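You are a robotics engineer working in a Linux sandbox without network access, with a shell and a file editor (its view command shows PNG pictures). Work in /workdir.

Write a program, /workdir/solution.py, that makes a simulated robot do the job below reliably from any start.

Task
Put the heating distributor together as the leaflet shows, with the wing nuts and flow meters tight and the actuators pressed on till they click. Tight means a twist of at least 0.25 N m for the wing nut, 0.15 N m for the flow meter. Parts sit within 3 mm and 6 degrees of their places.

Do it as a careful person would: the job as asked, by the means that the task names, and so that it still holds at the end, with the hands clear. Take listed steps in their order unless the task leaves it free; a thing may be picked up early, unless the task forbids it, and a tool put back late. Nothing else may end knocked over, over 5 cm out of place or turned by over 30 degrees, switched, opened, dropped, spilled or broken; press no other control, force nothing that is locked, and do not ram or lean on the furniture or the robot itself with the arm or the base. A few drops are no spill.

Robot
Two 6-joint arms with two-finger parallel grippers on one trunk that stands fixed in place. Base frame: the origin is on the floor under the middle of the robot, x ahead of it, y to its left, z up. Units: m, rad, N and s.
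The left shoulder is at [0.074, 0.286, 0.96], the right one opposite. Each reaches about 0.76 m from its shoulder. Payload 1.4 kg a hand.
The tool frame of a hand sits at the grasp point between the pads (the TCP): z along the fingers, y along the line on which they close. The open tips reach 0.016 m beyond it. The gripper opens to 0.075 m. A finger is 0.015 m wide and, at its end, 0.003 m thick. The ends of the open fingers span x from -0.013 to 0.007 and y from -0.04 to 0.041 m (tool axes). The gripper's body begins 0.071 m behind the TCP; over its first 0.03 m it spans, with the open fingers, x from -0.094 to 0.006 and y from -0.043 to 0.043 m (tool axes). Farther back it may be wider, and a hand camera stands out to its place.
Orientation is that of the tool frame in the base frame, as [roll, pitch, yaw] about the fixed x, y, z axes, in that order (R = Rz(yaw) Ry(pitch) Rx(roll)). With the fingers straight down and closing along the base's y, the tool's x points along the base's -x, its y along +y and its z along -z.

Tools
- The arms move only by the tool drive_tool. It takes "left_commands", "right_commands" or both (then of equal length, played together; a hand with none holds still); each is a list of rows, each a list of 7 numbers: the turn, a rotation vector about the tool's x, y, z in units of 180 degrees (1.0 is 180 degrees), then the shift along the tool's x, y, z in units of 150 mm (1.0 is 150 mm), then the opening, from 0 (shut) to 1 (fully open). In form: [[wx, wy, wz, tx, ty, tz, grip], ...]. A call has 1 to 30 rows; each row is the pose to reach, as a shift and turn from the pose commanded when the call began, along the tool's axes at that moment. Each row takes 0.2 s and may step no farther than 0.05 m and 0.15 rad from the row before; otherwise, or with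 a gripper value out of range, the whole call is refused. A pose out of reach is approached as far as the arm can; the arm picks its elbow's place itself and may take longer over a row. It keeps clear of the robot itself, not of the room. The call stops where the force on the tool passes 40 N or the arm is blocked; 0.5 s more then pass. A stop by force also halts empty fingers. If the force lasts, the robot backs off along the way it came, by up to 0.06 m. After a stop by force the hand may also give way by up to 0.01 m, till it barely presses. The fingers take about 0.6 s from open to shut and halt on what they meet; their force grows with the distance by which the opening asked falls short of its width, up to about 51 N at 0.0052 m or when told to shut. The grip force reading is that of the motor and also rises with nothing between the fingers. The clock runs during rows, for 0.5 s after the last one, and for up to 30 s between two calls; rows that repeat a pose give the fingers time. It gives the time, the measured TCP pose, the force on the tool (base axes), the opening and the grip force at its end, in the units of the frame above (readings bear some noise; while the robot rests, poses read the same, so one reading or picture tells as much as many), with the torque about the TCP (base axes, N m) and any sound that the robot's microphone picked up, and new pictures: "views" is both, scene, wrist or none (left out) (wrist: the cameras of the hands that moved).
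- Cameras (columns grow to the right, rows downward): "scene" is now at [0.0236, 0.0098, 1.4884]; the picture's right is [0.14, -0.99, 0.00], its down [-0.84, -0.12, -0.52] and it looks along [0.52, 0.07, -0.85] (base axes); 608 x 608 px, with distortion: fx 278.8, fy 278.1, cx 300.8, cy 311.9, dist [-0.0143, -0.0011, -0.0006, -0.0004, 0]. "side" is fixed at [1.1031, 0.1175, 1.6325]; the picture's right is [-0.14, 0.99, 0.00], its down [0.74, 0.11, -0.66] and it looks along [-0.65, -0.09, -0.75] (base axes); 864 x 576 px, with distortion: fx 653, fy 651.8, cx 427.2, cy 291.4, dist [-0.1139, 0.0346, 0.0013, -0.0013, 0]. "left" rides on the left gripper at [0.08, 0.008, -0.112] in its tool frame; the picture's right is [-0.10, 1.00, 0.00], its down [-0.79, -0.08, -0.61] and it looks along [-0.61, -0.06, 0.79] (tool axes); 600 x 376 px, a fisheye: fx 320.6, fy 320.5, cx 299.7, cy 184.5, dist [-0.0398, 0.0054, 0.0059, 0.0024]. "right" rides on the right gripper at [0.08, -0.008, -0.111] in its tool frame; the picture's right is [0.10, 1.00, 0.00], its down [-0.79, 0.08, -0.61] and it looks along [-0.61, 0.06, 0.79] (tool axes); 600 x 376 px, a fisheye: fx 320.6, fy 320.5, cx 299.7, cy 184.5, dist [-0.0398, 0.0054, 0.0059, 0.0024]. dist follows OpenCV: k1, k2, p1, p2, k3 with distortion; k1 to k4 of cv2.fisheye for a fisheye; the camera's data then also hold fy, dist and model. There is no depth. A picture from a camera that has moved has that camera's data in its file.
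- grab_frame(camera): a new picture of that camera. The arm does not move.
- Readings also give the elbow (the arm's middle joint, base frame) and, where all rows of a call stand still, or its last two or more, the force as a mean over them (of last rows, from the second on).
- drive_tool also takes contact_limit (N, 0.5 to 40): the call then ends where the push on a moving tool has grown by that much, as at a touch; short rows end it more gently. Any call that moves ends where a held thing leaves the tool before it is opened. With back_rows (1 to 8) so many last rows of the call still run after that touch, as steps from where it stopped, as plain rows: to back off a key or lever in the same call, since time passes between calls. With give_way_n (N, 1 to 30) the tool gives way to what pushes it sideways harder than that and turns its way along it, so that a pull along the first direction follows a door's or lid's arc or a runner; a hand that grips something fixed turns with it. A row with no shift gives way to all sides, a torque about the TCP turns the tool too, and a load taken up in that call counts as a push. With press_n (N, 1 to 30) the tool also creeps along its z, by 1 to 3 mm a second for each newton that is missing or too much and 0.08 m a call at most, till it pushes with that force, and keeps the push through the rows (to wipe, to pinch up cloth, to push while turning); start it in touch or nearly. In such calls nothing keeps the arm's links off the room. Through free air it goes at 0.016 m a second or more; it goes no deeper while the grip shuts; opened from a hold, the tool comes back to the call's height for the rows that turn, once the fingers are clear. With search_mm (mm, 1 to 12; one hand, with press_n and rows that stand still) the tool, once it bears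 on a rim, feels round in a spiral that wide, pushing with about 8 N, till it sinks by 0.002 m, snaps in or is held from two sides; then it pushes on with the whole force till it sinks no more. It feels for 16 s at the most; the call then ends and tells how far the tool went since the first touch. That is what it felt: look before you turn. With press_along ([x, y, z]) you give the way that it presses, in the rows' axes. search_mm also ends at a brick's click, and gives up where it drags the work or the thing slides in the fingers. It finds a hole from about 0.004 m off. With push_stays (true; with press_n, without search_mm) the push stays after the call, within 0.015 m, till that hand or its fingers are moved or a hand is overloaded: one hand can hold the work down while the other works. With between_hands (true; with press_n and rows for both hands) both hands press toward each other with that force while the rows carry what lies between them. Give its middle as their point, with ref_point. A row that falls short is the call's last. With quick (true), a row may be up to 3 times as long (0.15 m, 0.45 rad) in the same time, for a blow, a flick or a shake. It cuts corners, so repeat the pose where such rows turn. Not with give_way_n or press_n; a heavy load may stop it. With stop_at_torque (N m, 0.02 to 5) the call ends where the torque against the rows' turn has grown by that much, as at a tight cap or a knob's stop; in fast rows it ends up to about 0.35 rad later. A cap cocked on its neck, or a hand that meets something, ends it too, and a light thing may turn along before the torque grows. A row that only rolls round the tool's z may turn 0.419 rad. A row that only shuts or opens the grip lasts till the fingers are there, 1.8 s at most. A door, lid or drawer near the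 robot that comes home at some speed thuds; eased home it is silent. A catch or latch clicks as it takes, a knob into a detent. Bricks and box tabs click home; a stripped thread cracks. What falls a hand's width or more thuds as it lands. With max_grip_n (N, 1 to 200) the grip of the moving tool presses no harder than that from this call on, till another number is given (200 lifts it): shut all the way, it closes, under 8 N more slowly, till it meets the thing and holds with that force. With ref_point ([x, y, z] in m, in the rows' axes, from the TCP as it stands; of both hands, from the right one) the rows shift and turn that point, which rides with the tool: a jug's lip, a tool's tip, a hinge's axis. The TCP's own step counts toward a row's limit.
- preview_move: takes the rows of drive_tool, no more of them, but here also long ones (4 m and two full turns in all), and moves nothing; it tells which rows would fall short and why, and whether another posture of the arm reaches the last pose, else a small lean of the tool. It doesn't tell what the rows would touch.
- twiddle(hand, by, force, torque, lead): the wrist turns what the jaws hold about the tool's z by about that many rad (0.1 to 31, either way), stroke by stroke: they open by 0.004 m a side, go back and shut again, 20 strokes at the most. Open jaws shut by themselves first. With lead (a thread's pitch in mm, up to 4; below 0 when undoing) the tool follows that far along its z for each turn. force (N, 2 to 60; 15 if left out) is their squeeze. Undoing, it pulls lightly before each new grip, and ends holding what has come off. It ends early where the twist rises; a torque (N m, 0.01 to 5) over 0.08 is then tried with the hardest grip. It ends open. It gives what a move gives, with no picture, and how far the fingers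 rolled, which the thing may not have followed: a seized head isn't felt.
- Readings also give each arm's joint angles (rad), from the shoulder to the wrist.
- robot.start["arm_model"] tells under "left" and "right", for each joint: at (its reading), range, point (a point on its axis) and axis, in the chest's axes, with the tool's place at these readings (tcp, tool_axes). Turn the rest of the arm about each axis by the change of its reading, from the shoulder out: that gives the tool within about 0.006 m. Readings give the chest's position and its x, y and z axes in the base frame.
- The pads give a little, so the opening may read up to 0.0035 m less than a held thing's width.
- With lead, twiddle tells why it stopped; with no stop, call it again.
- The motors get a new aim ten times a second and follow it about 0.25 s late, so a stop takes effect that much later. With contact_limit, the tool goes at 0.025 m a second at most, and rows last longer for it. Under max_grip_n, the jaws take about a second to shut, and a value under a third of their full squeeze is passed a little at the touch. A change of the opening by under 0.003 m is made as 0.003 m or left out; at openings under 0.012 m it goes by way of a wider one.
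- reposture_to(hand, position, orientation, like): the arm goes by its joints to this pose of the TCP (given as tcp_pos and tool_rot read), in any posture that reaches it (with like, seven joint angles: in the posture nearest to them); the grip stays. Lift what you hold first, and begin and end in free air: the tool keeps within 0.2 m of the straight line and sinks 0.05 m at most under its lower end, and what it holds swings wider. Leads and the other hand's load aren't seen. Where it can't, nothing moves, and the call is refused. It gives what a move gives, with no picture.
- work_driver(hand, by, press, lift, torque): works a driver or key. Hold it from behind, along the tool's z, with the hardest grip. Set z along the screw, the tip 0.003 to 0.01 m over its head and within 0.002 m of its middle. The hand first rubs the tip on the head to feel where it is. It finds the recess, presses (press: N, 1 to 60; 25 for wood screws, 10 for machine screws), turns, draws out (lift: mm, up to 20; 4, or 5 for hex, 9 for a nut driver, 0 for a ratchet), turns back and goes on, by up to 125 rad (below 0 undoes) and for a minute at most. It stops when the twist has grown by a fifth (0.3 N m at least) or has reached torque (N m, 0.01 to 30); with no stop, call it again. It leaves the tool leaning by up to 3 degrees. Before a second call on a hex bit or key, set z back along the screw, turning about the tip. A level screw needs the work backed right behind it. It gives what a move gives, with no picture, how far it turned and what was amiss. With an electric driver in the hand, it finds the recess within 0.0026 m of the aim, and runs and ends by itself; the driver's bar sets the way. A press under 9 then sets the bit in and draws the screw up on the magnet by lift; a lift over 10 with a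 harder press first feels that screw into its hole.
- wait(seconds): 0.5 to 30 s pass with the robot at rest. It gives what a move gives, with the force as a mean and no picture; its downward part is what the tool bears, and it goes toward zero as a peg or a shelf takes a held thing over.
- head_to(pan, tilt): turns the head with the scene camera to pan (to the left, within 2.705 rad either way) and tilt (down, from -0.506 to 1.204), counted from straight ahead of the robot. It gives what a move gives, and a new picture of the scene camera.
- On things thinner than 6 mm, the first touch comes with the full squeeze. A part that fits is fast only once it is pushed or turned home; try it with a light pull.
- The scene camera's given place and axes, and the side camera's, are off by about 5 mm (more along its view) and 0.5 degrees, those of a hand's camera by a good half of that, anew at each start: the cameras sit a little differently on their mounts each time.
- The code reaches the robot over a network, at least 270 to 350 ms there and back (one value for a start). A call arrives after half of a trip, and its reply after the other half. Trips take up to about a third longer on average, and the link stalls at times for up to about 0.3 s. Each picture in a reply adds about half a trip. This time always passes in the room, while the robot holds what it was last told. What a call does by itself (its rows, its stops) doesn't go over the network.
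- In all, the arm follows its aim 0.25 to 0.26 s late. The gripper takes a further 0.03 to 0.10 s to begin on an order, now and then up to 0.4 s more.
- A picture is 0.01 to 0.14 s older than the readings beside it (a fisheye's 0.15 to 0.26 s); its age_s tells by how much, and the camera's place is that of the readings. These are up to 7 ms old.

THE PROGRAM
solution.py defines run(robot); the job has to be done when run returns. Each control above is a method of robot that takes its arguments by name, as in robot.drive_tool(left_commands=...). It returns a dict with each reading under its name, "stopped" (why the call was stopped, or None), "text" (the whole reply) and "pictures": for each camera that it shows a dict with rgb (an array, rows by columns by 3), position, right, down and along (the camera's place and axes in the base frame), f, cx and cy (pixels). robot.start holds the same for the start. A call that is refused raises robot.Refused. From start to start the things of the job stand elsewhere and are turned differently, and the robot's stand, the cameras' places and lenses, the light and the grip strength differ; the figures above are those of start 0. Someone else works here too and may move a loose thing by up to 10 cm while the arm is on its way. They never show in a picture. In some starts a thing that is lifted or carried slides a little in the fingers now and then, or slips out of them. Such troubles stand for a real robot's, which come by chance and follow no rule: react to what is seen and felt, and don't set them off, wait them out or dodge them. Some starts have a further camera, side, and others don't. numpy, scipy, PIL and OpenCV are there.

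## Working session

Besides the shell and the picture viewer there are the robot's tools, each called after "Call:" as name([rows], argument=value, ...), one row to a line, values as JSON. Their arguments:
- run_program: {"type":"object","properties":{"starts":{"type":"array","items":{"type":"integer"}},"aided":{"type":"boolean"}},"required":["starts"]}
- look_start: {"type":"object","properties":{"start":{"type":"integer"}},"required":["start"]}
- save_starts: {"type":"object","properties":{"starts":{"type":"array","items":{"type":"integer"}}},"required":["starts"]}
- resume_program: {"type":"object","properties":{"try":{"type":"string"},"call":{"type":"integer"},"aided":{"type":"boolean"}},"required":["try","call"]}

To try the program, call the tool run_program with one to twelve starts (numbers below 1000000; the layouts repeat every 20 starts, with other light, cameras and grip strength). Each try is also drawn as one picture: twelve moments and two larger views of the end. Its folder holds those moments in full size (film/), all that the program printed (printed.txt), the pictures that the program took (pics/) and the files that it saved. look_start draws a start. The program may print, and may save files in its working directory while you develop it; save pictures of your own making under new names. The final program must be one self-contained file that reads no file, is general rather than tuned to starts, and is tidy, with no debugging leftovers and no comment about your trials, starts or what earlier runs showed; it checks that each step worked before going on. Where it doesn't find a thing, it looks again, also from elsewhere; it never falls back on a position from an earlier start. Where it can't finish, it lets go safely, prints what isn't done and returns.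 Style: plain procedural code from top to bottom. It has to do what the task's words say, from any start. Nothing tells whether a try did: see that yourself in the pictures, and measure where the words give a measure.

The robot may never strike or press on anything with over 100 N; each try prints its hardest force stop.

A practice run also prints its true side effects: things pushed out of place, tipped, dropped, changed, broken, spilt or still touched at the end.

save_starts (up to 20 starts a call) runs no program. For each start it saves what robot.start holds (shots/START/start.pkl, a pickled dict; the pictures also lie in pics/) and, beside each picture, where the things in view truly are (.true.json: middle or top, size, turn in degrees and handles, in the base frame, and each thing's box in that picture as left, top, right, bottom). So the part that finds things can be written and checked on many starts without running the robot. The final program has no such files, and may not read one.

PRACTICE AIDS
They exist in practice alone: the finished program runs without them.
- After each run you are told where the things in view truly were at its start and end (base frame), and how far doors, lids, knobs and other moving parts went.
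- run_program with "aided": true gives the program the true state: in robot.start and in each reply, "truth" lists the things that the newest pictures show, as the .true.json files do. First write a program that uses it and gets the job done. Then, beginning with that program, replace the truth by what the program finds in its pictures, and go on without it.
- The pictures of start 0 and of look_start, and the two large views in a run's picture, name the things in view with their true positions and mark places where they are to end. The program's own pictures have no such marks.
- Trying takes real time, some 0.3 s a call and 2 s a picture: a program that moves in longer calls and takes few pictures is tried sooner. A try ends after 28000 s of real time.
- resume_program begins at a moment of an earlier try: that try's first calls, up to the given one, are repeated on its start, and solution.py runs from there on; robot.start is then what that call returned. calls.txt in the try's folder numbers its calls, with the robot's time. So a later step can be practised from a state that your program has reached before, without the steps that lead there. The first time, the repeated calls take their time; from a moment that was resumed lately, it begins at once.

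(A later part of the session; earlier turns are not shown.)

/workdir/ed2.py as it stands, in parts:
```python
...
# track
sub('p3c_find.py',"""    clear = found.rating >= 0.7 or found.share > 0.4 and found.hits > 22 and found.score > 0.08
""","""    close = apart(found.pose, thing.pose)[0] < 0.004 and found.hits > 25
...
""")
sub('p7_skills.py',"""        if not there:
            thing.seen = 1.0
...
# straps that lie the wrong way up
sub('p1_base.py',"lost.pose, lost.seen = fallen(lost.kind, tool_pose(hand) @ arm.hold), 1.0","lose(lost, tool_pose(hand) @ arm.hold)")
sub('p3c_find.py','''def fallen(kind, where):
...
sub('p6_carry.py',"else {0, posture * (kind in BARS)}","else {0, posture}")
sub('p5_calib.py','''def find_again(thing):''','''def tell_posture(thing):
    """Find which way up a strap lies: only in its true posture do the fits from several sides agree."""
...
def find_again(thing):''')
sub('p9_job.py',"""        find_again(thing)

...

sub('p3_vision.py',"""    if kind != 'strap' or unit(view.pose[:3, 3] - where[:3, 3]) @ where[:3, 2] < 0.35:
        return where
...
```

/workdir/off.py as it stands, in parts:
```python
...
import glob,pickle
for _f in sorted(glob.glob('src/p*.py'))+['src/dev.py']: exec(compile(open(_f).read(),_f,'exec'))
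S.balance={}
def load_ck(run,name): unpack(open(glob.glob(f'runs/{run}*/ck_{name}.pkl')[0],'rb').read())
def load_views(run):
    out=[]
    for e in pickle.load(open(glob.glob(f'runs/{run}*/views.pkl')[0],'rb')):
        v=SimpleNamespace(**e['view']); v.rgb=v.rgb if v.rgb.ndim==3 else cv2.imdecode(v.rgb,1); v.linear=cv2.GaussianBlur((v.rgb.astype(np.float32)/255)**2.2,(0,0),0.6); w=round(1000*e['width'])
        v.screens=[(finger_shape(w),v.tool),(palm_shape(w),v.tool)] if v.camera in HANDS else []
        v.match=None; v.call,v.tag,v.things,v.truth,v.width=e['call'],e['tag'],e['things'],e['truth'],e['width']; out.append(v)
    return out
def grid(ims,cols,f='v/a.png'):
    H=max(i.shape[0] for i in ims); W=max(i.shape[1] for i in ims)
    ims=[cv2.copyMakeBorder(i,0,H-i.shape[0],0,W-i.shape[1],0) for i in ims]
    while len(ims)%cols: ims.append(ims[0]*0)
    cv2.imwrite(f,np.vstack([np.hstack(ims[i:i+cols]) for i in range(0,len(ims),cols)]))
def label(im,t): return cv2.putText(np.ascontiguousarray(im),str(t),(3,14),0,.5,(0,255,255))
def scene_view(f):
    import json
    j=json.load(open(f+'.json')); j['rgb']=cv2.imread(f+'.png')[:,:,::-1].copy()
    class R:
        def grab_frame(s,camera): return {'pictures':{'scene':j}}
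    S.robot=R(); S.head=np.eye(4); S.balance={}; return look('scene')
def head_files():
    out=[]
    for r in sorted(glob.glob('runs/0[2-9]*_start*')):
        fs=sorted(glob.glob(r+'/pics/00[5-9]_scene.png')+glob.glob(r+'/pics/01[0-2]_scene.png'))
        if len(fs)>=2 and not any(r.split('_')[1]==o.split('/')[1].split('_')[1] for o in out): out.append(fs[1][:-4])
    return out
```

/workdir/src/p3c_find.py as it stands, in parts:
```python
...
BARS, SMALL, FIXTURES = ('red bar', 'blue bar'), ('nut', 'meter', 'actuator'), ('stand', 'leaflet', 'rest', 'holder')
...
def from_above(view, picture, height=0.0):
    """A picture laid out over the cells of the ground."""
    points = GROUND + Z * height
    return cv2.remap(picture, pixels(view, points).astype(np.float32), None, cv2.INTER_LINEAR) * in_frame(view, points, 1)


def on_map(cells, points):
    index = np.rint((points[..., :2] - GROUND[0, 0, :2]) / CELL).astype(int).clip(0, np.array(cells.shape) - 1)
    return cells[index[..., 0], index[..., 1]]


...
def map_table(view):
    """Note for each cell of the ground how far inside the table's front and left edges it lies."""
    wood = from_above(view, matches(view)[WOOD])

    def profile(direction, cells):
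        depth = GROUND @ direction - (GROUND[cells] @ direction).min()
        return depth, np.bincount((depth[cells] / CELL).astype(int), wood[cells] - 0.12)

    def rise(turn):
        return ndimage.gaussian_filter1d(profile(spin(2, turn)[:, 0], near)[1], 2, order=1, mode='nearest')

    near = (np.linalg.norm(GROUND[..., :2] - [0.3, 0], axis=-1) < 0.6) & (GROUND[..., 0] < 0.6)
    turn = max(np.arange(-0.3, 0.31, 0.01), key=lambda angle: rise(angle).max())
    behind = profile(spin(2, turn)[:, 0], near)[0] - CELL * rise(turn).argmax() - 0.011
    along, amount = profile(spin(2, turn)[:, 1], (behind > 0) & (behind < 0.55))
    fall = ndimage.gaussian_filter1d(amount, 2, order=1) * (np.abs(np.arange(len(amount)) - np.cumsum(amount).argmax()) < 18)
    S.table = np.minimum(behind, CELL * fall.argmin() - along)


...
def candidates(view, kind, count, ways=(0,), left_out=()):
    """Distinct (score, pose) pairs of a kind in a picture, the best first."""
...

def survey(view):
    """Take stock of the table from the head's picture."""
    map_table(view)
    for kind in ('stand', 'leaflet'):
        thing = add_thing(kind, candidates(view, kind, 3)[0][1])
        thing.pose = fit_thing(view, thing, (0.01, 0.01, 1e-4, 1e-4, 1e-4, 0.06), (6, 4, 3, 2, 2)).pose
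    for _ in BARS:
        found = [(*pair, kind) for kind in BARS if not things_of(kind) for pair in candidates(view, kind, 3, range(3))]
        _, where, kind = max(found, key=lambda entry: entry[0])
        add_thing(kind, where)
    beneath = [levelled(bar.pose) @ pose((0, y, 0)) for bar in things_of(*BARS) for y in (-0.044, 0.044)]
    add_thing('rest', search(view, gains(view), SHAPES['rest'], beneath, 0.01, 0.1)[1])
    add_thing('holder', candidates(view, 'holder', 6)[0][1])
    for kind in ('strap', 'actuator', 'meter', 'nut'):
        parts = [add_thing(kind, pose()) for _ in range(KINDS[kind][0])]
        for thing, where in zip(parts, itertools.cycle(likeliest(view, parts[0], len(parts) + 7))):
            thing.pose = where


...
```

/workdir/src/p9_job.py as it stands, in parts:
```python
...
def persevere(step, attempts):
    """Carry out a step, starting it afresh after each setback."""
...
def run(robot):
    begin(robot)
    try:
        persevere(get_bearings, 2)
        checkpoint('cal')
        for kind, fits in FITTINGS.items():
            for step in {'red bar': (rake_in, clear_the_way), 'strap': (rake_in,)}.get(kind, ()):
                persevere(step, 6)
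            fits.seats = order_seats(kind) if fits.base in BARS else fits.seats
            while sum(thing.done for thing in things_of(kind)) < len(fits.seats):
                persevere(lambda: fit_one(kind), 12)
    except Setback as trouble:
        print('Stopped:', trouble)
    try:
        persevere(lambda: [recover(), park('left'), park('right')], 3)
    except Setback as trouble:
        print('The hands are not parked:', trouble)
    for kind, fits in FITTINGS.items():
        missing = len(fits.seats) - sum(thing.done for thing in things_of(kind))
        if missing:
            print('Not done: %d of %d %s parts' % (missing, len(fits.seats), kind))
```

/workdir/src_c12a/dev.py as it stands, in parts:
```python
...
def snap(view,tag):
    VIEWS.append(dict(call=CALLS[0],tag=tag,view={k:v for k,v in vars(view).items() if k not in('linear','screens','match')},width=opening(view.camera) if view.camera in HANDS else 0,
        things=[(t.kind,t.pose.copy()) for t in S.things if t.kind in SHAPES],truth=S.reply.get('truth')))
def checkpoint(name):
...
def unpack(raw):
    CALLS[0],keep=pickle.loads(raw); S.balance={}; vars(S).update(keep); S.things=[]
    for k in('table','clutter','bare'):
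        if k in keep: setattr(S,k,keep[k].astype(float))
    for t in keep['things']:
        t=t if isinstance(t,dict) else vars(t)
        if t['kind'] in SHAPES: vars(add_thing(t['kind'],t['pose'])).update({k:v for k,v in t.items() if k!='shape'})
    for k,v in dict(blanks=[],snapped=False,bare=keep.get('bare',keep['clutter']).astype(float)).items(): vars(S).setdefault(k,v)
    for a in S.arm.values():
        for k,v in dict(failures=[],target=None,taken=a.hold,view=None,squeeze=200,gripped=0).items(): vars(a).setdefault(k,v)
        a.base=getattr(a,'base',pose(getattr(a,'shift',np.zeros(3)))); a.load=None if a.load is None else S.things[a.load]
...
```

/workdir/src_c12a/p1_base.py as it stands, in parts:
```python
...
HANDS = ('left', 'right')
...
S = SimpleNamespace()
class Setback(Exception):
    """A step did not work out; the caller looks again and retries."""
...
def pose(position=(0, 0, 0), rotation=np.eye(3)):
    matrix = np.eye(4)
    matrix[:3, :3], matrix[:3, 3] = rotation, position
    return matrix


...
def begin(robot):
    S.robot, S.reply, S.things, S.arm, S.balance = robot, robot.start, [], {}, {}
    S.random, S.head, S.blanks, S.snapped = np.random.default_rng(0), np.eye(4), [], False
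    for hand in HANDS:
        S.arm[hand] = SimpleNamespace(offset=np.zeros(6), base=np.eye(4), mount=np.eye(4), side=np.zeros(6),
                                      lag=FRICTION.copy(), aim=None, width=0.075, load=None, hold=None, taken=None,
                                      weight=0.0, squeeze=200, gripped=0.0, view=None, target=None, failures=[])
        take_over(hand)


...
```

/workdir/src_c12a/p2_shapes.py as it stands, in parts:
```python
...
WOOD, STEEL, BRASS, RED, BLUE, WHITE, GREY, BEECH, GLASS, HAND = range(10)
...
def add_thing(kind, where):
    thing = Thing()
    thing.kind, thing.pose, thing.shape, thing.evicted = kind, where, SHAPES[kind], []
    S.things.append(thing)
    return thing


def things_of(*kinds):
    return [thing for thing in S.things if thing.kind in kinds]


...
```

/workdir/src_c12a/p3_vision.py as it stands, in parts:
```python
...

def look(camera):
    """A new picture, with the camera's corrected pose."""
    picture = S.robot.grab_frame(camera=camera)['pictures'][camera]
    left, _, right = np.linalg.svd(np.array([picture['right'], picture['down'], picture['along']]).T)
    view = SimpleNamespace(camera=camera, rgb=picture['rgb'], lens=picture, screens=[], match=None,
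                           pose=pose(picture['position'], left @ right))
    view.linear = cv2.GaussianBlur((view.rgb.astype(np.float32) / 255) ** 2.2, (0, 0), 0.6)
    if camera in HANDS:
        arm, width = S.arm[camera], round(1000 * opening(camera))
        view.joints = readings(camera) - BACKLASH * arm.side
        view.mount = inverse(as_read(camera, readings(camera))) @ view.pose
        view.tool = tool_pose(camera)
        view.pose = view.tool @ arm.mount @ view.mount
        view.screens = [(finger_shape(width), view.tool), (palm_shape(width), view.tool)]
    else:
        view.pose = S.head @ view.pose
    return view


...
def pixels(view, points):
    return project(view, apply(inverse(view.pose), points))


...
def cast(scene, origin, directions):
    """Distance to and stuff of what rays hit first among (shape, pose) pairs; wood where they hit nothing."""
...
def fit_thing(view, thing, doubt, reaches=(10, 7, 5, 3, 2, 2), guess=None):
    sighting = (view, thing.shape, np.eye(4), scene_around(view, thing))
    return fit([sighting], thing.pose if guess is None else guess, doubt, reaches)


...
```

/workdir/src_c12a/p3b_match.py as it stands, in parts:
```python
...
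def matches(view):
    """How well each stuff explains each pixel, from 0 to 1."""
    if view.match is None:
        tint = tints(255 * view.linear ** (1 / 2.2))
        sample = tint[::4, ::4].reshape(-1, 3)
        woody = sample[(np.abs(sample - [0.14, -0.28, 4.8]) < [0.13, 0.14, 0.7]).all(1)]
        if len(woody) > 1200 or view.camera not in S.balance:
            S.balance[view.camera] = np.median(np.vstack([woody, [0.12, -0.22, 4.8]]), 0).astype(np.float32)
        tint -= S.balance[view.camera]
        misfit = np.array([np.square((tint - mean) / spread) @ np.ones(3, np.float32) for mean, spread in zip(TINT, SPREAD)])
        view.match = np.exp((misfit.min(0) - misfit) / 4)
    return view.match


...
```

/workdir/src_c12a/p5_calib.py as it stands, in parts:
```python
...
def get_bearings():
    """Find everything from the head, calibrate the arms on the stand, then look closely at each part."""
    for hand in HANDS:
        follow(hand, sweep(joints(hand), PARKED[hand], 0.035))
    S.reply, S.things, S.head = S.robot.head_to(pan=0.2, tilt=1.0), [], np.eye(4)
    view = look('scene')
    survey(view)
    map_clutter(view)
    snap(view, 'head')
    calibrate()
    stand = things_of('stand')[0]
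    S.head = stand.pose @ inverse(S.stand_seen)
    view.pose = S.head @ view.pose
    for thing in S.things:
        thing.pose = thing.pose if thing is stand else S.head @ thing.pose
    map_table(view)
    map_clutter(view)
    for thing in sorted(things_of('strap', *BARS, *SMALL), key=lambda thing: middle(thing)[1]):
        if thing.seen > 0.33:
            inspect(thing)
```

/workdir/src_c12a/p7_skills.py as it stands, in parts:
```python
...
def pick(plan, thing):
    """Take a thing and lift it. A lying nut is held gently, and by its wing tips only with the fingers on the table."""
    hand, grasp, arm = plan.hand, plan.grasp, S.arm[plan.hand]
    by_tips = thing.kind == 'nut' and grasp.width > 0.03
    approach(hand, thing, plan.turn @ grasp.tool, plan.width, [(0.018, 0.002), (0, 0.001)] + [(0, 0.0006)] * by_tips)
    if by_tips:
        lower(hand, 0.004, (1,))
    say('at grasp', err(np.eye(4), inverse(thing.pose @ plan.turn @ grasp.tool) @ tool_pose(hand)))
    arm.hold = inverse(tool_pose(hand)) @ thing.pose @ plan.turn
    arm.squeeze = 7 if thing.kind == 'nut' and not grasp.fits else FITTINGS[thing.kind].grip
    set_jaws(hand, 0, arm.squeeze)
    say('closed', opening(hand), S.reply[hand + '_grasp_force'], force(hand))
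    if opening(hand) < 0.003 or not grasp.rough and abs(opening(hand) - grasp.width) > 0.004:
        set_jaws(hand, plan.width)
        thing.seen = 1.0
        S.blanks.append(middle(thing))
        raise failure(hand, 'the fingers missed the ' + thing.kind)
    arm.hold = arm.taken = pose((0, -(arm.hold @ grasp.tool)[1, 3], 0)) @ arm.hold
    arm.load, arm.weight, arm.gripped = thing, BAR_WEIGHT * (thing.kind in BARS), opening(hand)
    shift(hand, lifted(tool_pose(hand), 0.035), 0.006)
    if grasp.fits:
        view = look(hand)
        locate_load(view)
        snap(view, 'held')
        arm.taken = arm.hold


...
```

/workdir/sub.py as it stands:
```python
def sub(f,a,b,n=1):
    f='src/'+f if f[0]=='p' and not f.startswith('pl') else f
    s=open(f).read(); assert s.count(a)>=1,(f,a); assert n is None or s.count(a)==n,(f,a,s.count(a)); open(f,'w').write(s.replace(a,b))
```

```bash
cd /workdir && cat > ed3.py <<'EOF'
exec(open('sub.py').read())
sub('p3_vision.py','''def look(camera):
    """A new picture, with the camera's corrected pose."""
''','''def without_cast(camera, rgb):
    """A picture in linear light, freed of the camera's colour cast, which the grey hand or chest plate shows."""
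    linear = (rgb.astype(np.float32) / 255) ** 2.2
    if camera not in S.cast:
        grey = np.median(linear[slice(345, 370) if camera in HANDS else slice(440, 490), 200:400], (0, 1)) + 1e-4
        S.cast[camera] = np.float32(grey / grey[1] * [1.06, 1, 0.94])
    return cv2.GaussianBlur(np.minimum(linear / S.cast[camera], 1 / S.cast[camera].max()), (0, 0), 0.6)


def look(camera):
    """A new picture, with the camera's corrected pose."""
''')
sub('p3_vision.py','''                           pose=pose(picture['position'], left @ right))
    view.linear = cv2.GaussianBlur((view.rgb.astype(np.float32) / 255) ** 2.2, (0, 0), 0.6)
''','''                           pose=pose(picture['position'], left @ right), linear=without_cast(camera, picture['rgb']))
''')
sub('p1_base.py','S.robot, S.reply, S.things, S.arm, S.balance = robot, robot.start, [], {}, {}','S.robot, S.reply, S.things, S.arm, S.cast, S.balance = robot, robot.start, [], {}, {}, {}')
sub('p3b_match.py','''(np.abs(sample - [0.14, -0.28, 4.8]) < [0.13, 0.14, 0.7]).all(1)]''','''(np.abs(sample - [0.13, -0.24, 4.8]) < [0.11, 0.11, 0.9]).all(1)]''')
sub('p3c_find.py','''def survey(view):
    """Take stock of the table from the head's picture."""
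    map_table(view)
    for kind in ('stand', 'leaflet'):
        thing = add_thing(kind, candidates(view, kind, 3)[0][1])
        thing.pose = fit_thing(view, thing, (0.01, 0.01, 1e-4, 1e-4, 1e-4, 0.06), (6, 4, 3, 2, 2)).pose
    for _ in BARS:
        found = [(*pair, kind) for kind in BARS if not things_of(kind) for pair in candidates(view, kind, 3, range(3))]
        _, where, kind = max(found, key=lambda entry: entry[0])
        add_thing(kind, where)
''','''def add_best(view, kinds, count, ways=(0,)):
    """Add the one of some kinds, not yet known, that a picture shows most clearly."""
    found = [(*pair, kind) for kind in kinds if not things_of(kind) for pair in candidates(view, kind, count, ways)]
    if not found:
        raise Setback('the head does not see the ' + ' or the '.join(kinds))
    _, where, kind = max(found, key=lambda entry: entry[0])
    return add_thing(kind, where)


def survey(view):
    """Take stock of the table from the head's picture."""
    map_table(view)
    for kind in ('stand', 'leaflet'):
        thing = add_best(view, [kind], 3)
        thing.pose = fit_thing(view, thing, (0.01, 0.01, 1e-4, 1e-4, 1e-4, 0.06), (6, 4, 3, 2, 2)).pose
    for _ in BARS:
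        add_best(view, BARS, 3, range(3))
''')
sub('p3c_find.py',"    add_thing('holder', candidates(view, 'holder', 6)[0][1])\n","    add_best(view, ['holder'], 6)\n")
sub('p3c_find.py','''    fall = ndimage.gaussian_filter1d(amount, 2, order=1) * (np.abs(np.arange(len(amount)) - np.cumsum(amount).argmax()) < 18)
''','''    fall = ndimage.gaussian_filter1d(amount, 2, order=1) + 1e3 * (np.abs(np.arange(len(amount)) - np.cumsum(amount).argmax()) > 17)
''')
sub('p5_calib.py','''    S.reply, S.things, S.head = S.robot.head_to(pan=0.2, tilt=1.0), [], np.eye(4)
''','''    pan, tilt = np.array([0.2, 1.0]) + ('scene' in S.cast) * S.random.uniform(-0.15, 0.15, 2)
    S.reply, S.things, S.head = S.robot.head_to(pan=float(pan), tilt=float(tilt)), [], np.eye(4)
''')
sub('p9_job.py',"persevere(get_bearings, 2)","persevere(get_bearings, 4)")
sub('p7_skills.py',"[(0.018, 0.002), (0, 0.001)] + [(0, 0.0006)] * by_tips)","[(0.018, 0.002), (0, 0.001), (0, 0.0006)][:3 if by_tips else 2])")
sub('dev.py',"CALLS[0],keep=pickle.loads(raw); S.balance={};","CALLS[0],keep=pickle.loads(raw); S.balance={}; S.cast={c:np.ones(3,np.float32) for c in('left','right','scene')};")
sub('dev.py',"things=[(t.kind,t.pose.copy())","cast=S.cast.get(view.camera),things=[(t.kind,t.pose.copy())")
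EOF
python3 ed3.py
python3 - <<'EOF'
s=open('/workdir/off.py').read()
s=s.replace("v.linear=cv2.GaussianBlur((v.rgb.astype(np.float32)/255)**2.2,(0,0),0.6);","S.cast[v.camera]=e.get('cast',np.ones(3,np.float32)); v.linear=without_cast(v.camera,v.rgb);")
s=s.replace("S.balance={}\n","S.balance={}; S.cast={}\n",1).replace("S.balance={}; return look('scene')","S.balance={}; S.cast={}; return look('scene')")
open('/workdir/off.py','w').write(s)
EOF
grep -n "\* (\|\] \* \|) \* bool" src/p*.py | grep "\] \* \|) \* (" | cut -c1-210
```

```text
src/p1_base.py:28:    S.arm[hand].failures += [S.arm[hand].target] * (S.arm[hand].target is not None)
src/p1_base.py:133:    moments = np.cumsum(([8.5, 5.3, 1.76] * np.sin(np.cumsum(q[1:4]) - [0, 0.24, 0]))[::-1])[::-1]
src/p1_base.py:134:    return S.arm[hand].offset + np.r_[0, [0.0007, 0.0003, 0.005] * (moments - [7.7, 5.2, 0]), 0, 0]
src/p1_base.py:144:    aside = np.cos(yaw)[..., None] * rotation[..., 1, :] - np.sin(yaw)[..., None] * rotation[..., 0, :]
src/p1_base.py:146:    out = np.hypot(wrist[..., 0], wrist[..., 1]) - LINKS[0, 0] - LINKS[3, 2] * np.sin(pitch)
src/p1_base.py:147:    up = wrist[..., 2] - LINKS[3, 2] * np.cos(pitch)
src/p1_base.py:209:    q = SIGN[hand] * (np.array(S.reply[hand + '_joint angles'])[[0, 1, 3, 4, 5, 6]] - [0, 0, 0, 0, np.pi / 2, 0])
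src/p1_base.py:213:    effect = weight[:, None] * jacobian(hand, q, forward(hand, q)[:3, 3])
src/p1_base.py:343:    drive(hand, [aim_for(hand, joints(hand), np.zeros(6))] * 2, width, max_grip_n=force)
src/p2_shapes.py:17:                samples += [np.r_[a + (b - a) * (n + 0.5) / count, (b - a) / length, normals.ravel()]
src/p3_vision.py:15:        S.cast[camera] = np.float32(grey / grey[1] * [1.06, 1, 0.94])
src/p3_vision.py:43:        flat = local[..., :2] * (angle * np.polyval([k[3], k[2], k[1], k[0], 1], angle ** 2) / off)[..., None]
src/p3_vision.py:48:        flat = np.stack([a * scale + 2 * k[2] * a * b + k[3] * (r + 2 * a * a),
src/p3_vision.py:49:                         b * scale + k[2] * (r + 2 * b * b) + 2 * k[3] * a * b], -1)
src/p3_vision.py:124:    normal = along[:, ::-1] * [1, -1]
src/p3_vision.py:128:    line = at[:, None] + steps[:, None] * normal[:, None]
src/p3_vision.py:138:    clear = (np.clip((likeness - 0.15) / 0.4, 0, 1) * sharp / (sharp + 8))[:, 1:-1] * peak
src/p3_vision.py:187:    normal = unit(np.roll(rim, 1, 1) - np.roll(rim, -1, 1))[..., ::-1] * [1, -1]
src/p3b_match.py:30:    explained = np.max([match[k] * cv2.dilate(np.uint8(stuff == k), np.ones((3, 3))) for k in np.unique(stuff)], 0)
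src/p3b_match.py:31:    gain = np.where(stuff == WOOD, match - explained, np.maximum(match - 1.4 * explained, -0.4) * (stuff != HAND))
src/p3b_match.py:62:    ways = reach * np.array([np.cross(Z, ahead), (sag * Z - sight[2] * ahead) / np.hypot(sight[2], np.sqrt(0.15 * sag))])
src/p3c_find.py:22:        return [ON_SIDE, np.eye(3)] + [spin(0, np.pi)] * (kind == 'actuator')
src/p3c_find.py:23:    return [np.eye(3)] + [spin(1, np.pi), spin(1, np.pi / 2)] * (kind == 'strap')
src/p3c_find.py:167:    S.clutter = CELL * ndimage.distance_transform_edt((pieces == 0) | (np.bincount(pieces.ravel())[pieces] * CELL ** 2 < 0.003))
src/p4_plan.py:18:    return np.vstack([fingers, body, wrist]), np.r_[0.001 + 0.05 * (0.016 - fingers[:, 2]), [0.007] * len(body), [0.045] * 3]
src/p4_plan.py:25:    points = (points[:, None] + room[:, None, None] * unit(np.array(list(itertools.product((-1, 0, 1), repeat=3))))).reshape(-1, 3)
src/p4_plan.py:132:    for a, b in pairs[::-1] * 3:
src/p5_calib.py:40:        fits.append(fit([sighting], guess, [0.02] * 3 + [0.06] * 3, (24, 20, 16, 12, 8, 5, 3, 2, 2)))
src/p5_calib.py:66:                spread = 4 * found.spread + np.diag(np.square([0.0012] * 3 + [0.005] * 3))
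src/p5_calib.py:75:        S.arm[hand].mount = inverse(fit(fingers, np.eye(4), [0.002] * 3 + [0.004] * 3, (10, 8, 5, 3, 2, 2)).pose)
src/p6_carry.py:63:            contact = frame[:, 2] * along
src/p6_carry.py:118:        cost = cost + 3 * (close & ((tools[..., :3, :3] * tool[:3, :3]).sum((-1, -2)) > 2.96))
src/p6_carry.py:241:    restful = np.array([False] * ends.stop + [np.abs(stop[0] - stop[2]).max() < 1e-6 for stop in stops])
src/p6_carry.py:243:    first[:ends.start] = [6 * apart(starts[0], start)[1] * (thing.kind == 'strap') for start in starts]
src/p6_carry.py:268:                cost[k, ends.stop:] += 0.05 * min(added, 1) * (at >= ends.stop)
src/p7_skills.py:216:        stages = [(pose(stroke * k / 4) @ tool, [thing] * bool(k or push)) for k in range(5)] + [(backed(tool, 0.025), [])]
src/p7_skills.py:225:            follow(hand, [solve_many(hand, tool)] * 4, free=False, push=push)
src/p7_skills.py:300:    spots = np.stack(np.meshgrid(*[np.arange(-0.0075, 0.0076, 0.0003)] * 2, [0]), -1)[:, :, 0]
src/p7_skills.py:351:            limit = [0.004] * 3 + [0.15, 0.15, 4] if thing.kind in SMALL else [0.0022, 0.003, 0.003, 0.04, 0.06, 0.08]
src/p7_skills.py:353:                thing.place = place @ pose(off[:3] * [1, 0.5, 0] * (thing.kind in BARS))
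src/p8_screw.py:117:        thing.turned += (np.pi if winged else STEP * (len(stroke) - 1)) * (not misses)
src/p8_screw.py:149:        if S.snapped or not follow(hand, [q] * 4, free=False, push=push, pushing=push > 4):
src/p8_screw.py:152:    follow(hand, [q] * 3, free=False)
src/p9_job.py:35:        thing.seen, S.blanks = 1.0, S.blanks + [middle(thing)] * 2
src/p9_job.py:132:        centre = middle(thing) + turn[:, 1] * (((points - middle(thing)) @ turn[:, 1]).max() + 0.012 - 0.074)
src/p9_job.py:157:    pull = -(hook @ facing)[:3, 1] * pull_length(hand, hook @ inverse(arm.hold), hook @ facing, thing)Traceback (most recent call last):
  File "/workdir/ed3.py", line 60, in <module>
    sub('dev.py',"CALLS[0],keep=pickle.loads(raw); S.balance={};","CALLS[0],keep=pickle.loads(raw); S.balance={}; S.cast={c:np.ones(3,np.float32) for c in('left','right','scene')};")
    ~~~^^^^^^^^^^^^^^^^^^^^^^^^^^^^^^^^^^^^^^^^^^^^^^^^^^^^^^^^^^^^^^^^^^^^^^^^^^^^^^^^^^^^^^^^^^^^^^^^^^^^^^^^^^^^^^^^^^^^^^^^^^^^^^^^^^^^^^^^^^^^^^^^^^^^^^^^^^^^^^^^^^^^^^^^^^^^^^^
  File "<string>", line 3, in sub
FileNotFoundError: [Errno 2] No such file or directory: 'dev.py'
```

```bash
cd /workdir && cat sub.py; python3 - <<'EOF'
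exec(open('sub.py').read())
sub('src/dev.py',"CALLS[0],keep=pickle.loads(raw); S.balance={};","CALLS[0],keep=pickle.loads(raw); S.balance={}; S.cast={c:np.ones(3,np.float32) for c in('left','right','scene')};")
sub('src/dev.py',"things=[(t.kind,t.pose.copy())","cast=S.cast.get(view.camera),things=[(t.kind,t.pose.copy())")
EOF
cat > t_surv.py <<'EOF'
exec(open("off.py").read())
import sys,json
say=lambda *a:None
load_ck('047_start307','cal'); S.things=[]
F=head_files() if sys.argv[1]=='h' else ['shots/%s/pics/000_scene'%k for k in sys.argv[1:]]
ims=[]
for f in F:
    v=scene_view(f); S.things=[]
    if sys.argv[1]!='h':
        rgb=v.rgb; lin=(rgb.astype(np.float32)/255)**2.2; at=pixels(v,np.array([(x,y,.87) for x in np.arange(.08,.13,.01) for y in np.arange(-.15,.15,.01)])).round().astype(int)
        g=np.median(lin[at[:,1],at[:,0]],0); S.cast['scene']=np.float32(g/g[1]*[1.06,1,.94]); v.linear=without_cast('scene',rgb)
    map_table(v); im=cv2.cvtColor(np.uint8(255*from_above(v,matches(v)[WOOD])),8); im[np.abs(S.table)<.004]=(0,0,255)
    print(f,S.cast['scene'].round(2),S.balance['scene'].round(2))
    ims.append(label(cv2.resize(im,None,fx=.4,fy=.4,interpolation=cv2.INTER_AREA),f.split('/')[1][-4:]))
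grid(ims,8)
EOF
OMP_NUM_THREADS=1 python3 t_surv.py h | awk 'NR%4==0' | cut -c1-200; cp v/a.png v/b.png;  OMP_NUM_THREADS=1 python3 t_surv.py 410 427 308 403 18 440 400 5 | cut -c1-200; python3 -c "
import cv2,numpy as np
a=cv2.imread('v/a.png'); b=cv2.imread('v/b.png'); cv2.imwrite('v/a.png',np.vstack([b,a]))"
```

```text
def sub(f,a,b,n=1):
    f='src/'+f if f[0]=='p' and not f.startswith('pl') else f
    s=open(f).read(); assert s.count(a)>=1,(f,a); assert n is None or s.count(a)==n,(f,a,s.count(a)); open(f,'w').write(s.replace(a,b))
runs/024_start104/pics/007_scene [0.96 1.   1.08] [ 0.13 -0.24  4.74]
runs/024_start112/pics/007_scene [1.12 1.   0.94] [ 0.13 -0.23  4.58]
runs/030_start13/pics/007_scene [0.88 1.   1.16] [ 0.14 -0.23  4.74]
runs/043_start12/pics/007_scene [0.96 1.   0.94] [ 0.14 -0.23  4.79]
runs/044_start1/pics/009_scene [1.01 1.   1.09] [ 0.14 -0.24  4.66]
runs/046_start202/pics/008_scene [1.11 1.   0.94] [ 0.12 -0.24  4.79]
runs/046_start208/pics/009_scene [0.92 1.   1.03] [ 0.15 -0.22  4.72]
runs/046_start216/pics/008_scene [0.9  1.   1.14] [ 0.14 -0.24  4.7 ]
runs/047_start308/pics/008_scene [1.34 1.   0.9 ] [ 0.12 -0.23  4.89]
runs/047_start319/pics/008_scene [0.96 1.   1.12] [ 0.13 -0.23  4.83]
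shots/410/pics/000_scene [0.38 1.   1.68] [ 0.2  -0.23  4.73]
shots/427/pics/000_scene [1.16 1.   0.82] [ 0.14 -0.23  4.85]
shots/308/pics/000_scene [1.31 1.   0.9 ] [ 0.13 -0.23  4.82]
shots/403/pics/000_scene [1.34 1.   0.89] [ 0.12 -0.23  4.7 ]
shots/18/pics/000_scene [1.17 1.   0.81] [ 0.11 -0.23  4.81]
shots/440/pics/000_scene [0.99 1.   0.94] [ 0.14 -0.24  4.67]
shots/400/pics/000_scene [1.15 1.   0.94] [ 0.13 -0.22  4.77]
shots/5/pics/000_scene [1.11 1.   1.  ] [ 0.14 -0.24  4.72]
```

View /workdir/v/a.png

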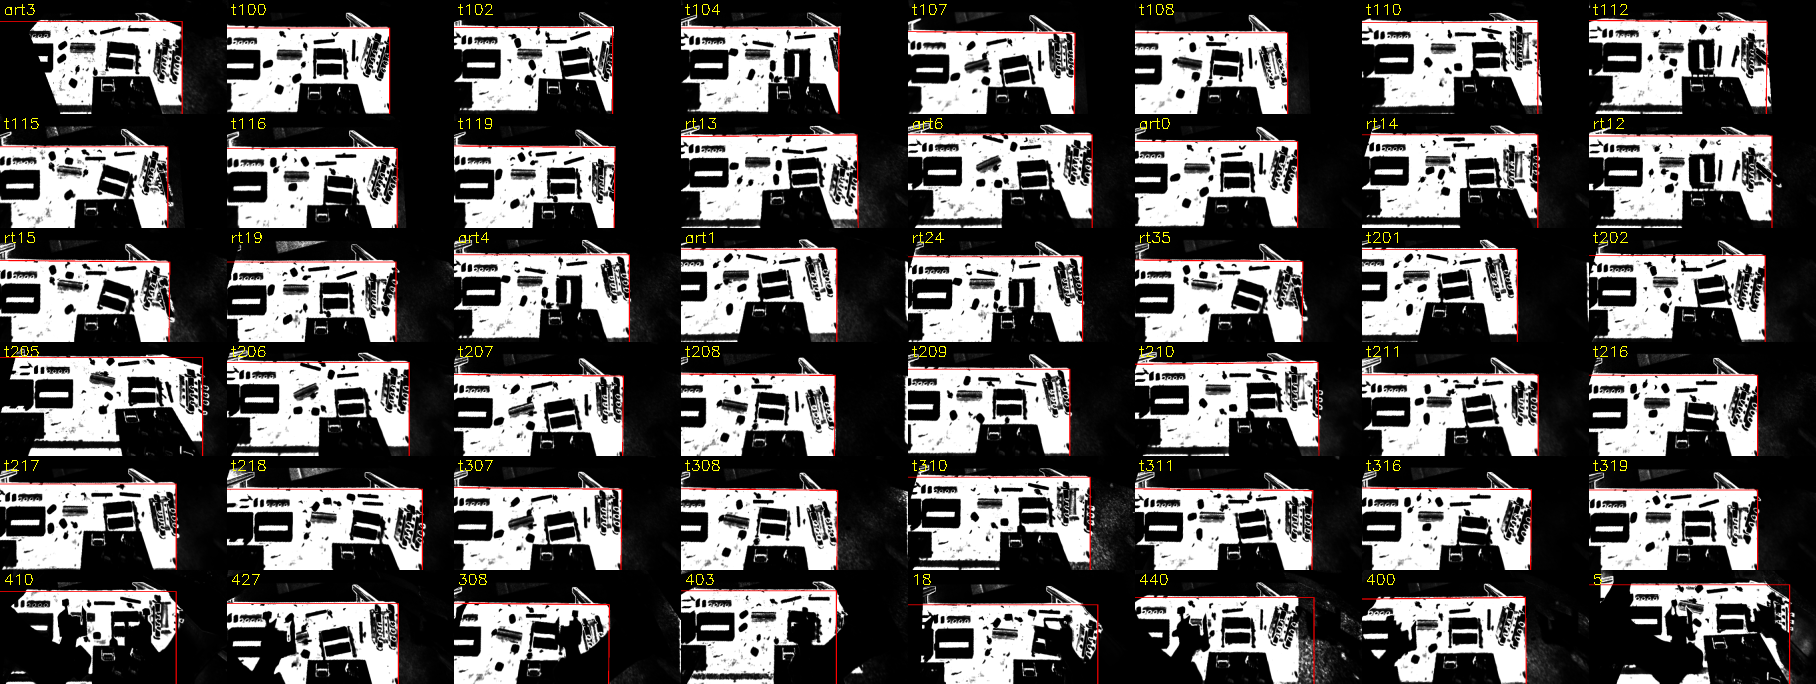

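```bash
cd /workdir && python3 - <<'EOF'
exec(open('sub.py').read())
sub('p3c_find.py',"wood = from_above(view, matches(view)[WOOD])\n","wood = from_above(view, matches(view)[WOOD] ** 3)\n")
EOF
cat > t_surv2.py <<'EOF'
exec(open("off.py").read())
import sys,json
say=lambda *a:None
load_ck('047_start307','cal'); S.things=[]
for f in head_files()+['shots/%s/pics/000_scene'%k for k in (440,427,410)]:
    v=scene_view(f); S.things=[]
    if f.startswith('shots'):
        rgb=v.rgb; lin=(rgb.astype(np.float32)/255)**2.2; at=pixels(v,np.array([(x,y,.87) for x in np.arange(.08,.13,.01) for y in np.arange(-.15,.15,.01)])).round().astype(int)
        g=np.median(lin[at[:,1],at[:,0]],0); S.cast['scene']=np.float32(g/g[1]*[1.06,1,.94]); v.linear=without_cast('scene',rgb)
    map_table(v); st=add_best(v,['stand'],3); lf=add_best(v,['leaflet'],3)
    n=int(''.join(c for c in f.split('/')[1].split('_')[-1] if c.isdigit()))
    c=lf.pose[:3,3]; ys=np.arange(0,1,.003); left=ys[np.argmax(on_map(S.table,np.c_[0*ys+.5,ys,0*ys])<0)]; xs=np.arange(.1,.6,.003); front=xs[np.argmax(on_map(S.table,np.c_[xs,0*xs,0*xs])>0)]
    print('%2d'%(n%20),n,'left-leaflet %.3f front-leaflet %.3f'%(left-c[1],front-c[0]),(st.pose[:2,3]-c[:2]).round(3))
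EOF
OMP_NUM_THREADS=1 python3 t_surv2.py | sort -n | cut -c1-120
```

```text
 0 0 left-leaflet 0.455 front-leaflet -0.409 [-0.173 -0.002]
 0 100 left-leaflet 0.454 front-leaflet -0.408 [-0.171 -0.002]
 0 440 left-leaflet 0.460 front-leaflet -0.409 [-0.175  0.003]
 1 1 left-leaflet 0.454 front-leaflet -0.391 [-0.144 -0.006]
 1 201 left-leaflet 0.471 front-leaflet -0.392 [-0.143  0.012]
 2 102 left-leaflet 0.339 front-leaflet -0.374 [-0.131  0.057]
 2 202 left-leaflet 0.457 front-leaflet -0.381 [-0.137  0.039]
 3 3 left-leaflet 0.442 front-leaflet -0.396 [-0.154 -0.014]
 4 104 left-leaflet 0.315 front-leaflet -0.412 [-0.153 -0.002]
 4 24 left-leaflet 0.452 front-leaflet -0.422 [-0.158 -0.005]
 4 4 left-leaflet 0.461 front-leaflet -0.400 [-0.147  0.003]
 5 205 left-leaflet 0.439 front-leaflet -0.384 [-0.154 -0.013]
 6 206 left-leaflet 0.460 front-leaflet -0.407 [-0.131  0.019]
 6 6 left-leaflet 0.462 front-leaflet -0.408 [-0.129  0.019]
 7 107 left-leaflet 0.439 front-leaflet -0.395 [-0.135 -0.014]
 7 207 left-leaflet 0.470 front-leaflet -0.430 [-0.155  0.001]
 7 307 left-leaflet 0.461 front-leaflet -0.411 [-0.146  0.005]
 7 427 left-leaflet 0.455 front-leaflet -0.423 [-0.155 -0.012]
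 8 108 left-leaflet 0.441 front-leaflet -0.397 [-0.186 -0.017]
 8 208 left-leaflet 0.462 front-leaflet -0.414 [-0.193 -0.007]
 8 308 left-leaflet 0.458 front-leaflet -0.410 [-0.189 -0.022]
 9 209 left-leaflet 0.460 front-leaflet -0.407 [-0.177  0.003]
10 110 left-leaflet 0.433 front-leaflet -0.407 [-0.171  0.052]
10 210 left-leaflet 0.458 front-leaflet -0.405 [-0.172  0.038]
10 310 left-leaflet 0.481 front-leaflet -0.392 [-0.154  0.058]
10 410 left-leaflet 0.408 front-leaflet -0.398 [-0.171  0.031]
11 211 left-leaflet 0.478 front-leaflet -0.388 [-0.15   0.033]
11 311 left-leaflet 0.497 front-leaflet -0.399 [-0.155  0.037]
12 112 left-leaflet 0.411 front-leaflet -0.419 [-0.181 -0.086]
12 12 left-leaflet 0.441 front-leaflet -0.406 [-0.172 -0.085]
13 13 left-leaflet 0.495 front-leaflet -0.392 [-0.14   0.088]
14 14 left-leaflet 0.367 front-leaflet -0.393 [-0.135 -0.059]
15 115 left-leaflet 0.474 front-leaflet -0.384 [-0.144  0.072]
15 15 left-leaflet 0.486 front-leaflet -0.391 [-0.141  0.078]
15 35 left-leaflet 0.479 front-leaflet -0.392 [-0.143  0.076]
16 116 left-leaflet 0.456 front-leaflet -0.418 [-0.122  0.02 ]
16 216 left-leaflet 0.468 front-leaflet -0.416 [-0.122  0.032]
16 316 left-leaflet 0.473 front-leaflet -0.424 [-0.132  0.037]
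17 217 left-leaflet 0.473 front-leaflet -0.347 [-0.129  0.046]
18 218 left-leaflet 0.447 front-leaflet -0.412 [-0.155  0.02 ]
19 119 left-leaflet 0.392 front-leaflet -0.414 [-0.179 -0.006]
19 19 left-leaflet 0.457 front-leaflet -0.411 [-0.172  0.   ]
19 319 left-leaflet 0.455 front-leaflet -0.407 [-0.171  0.003]
```

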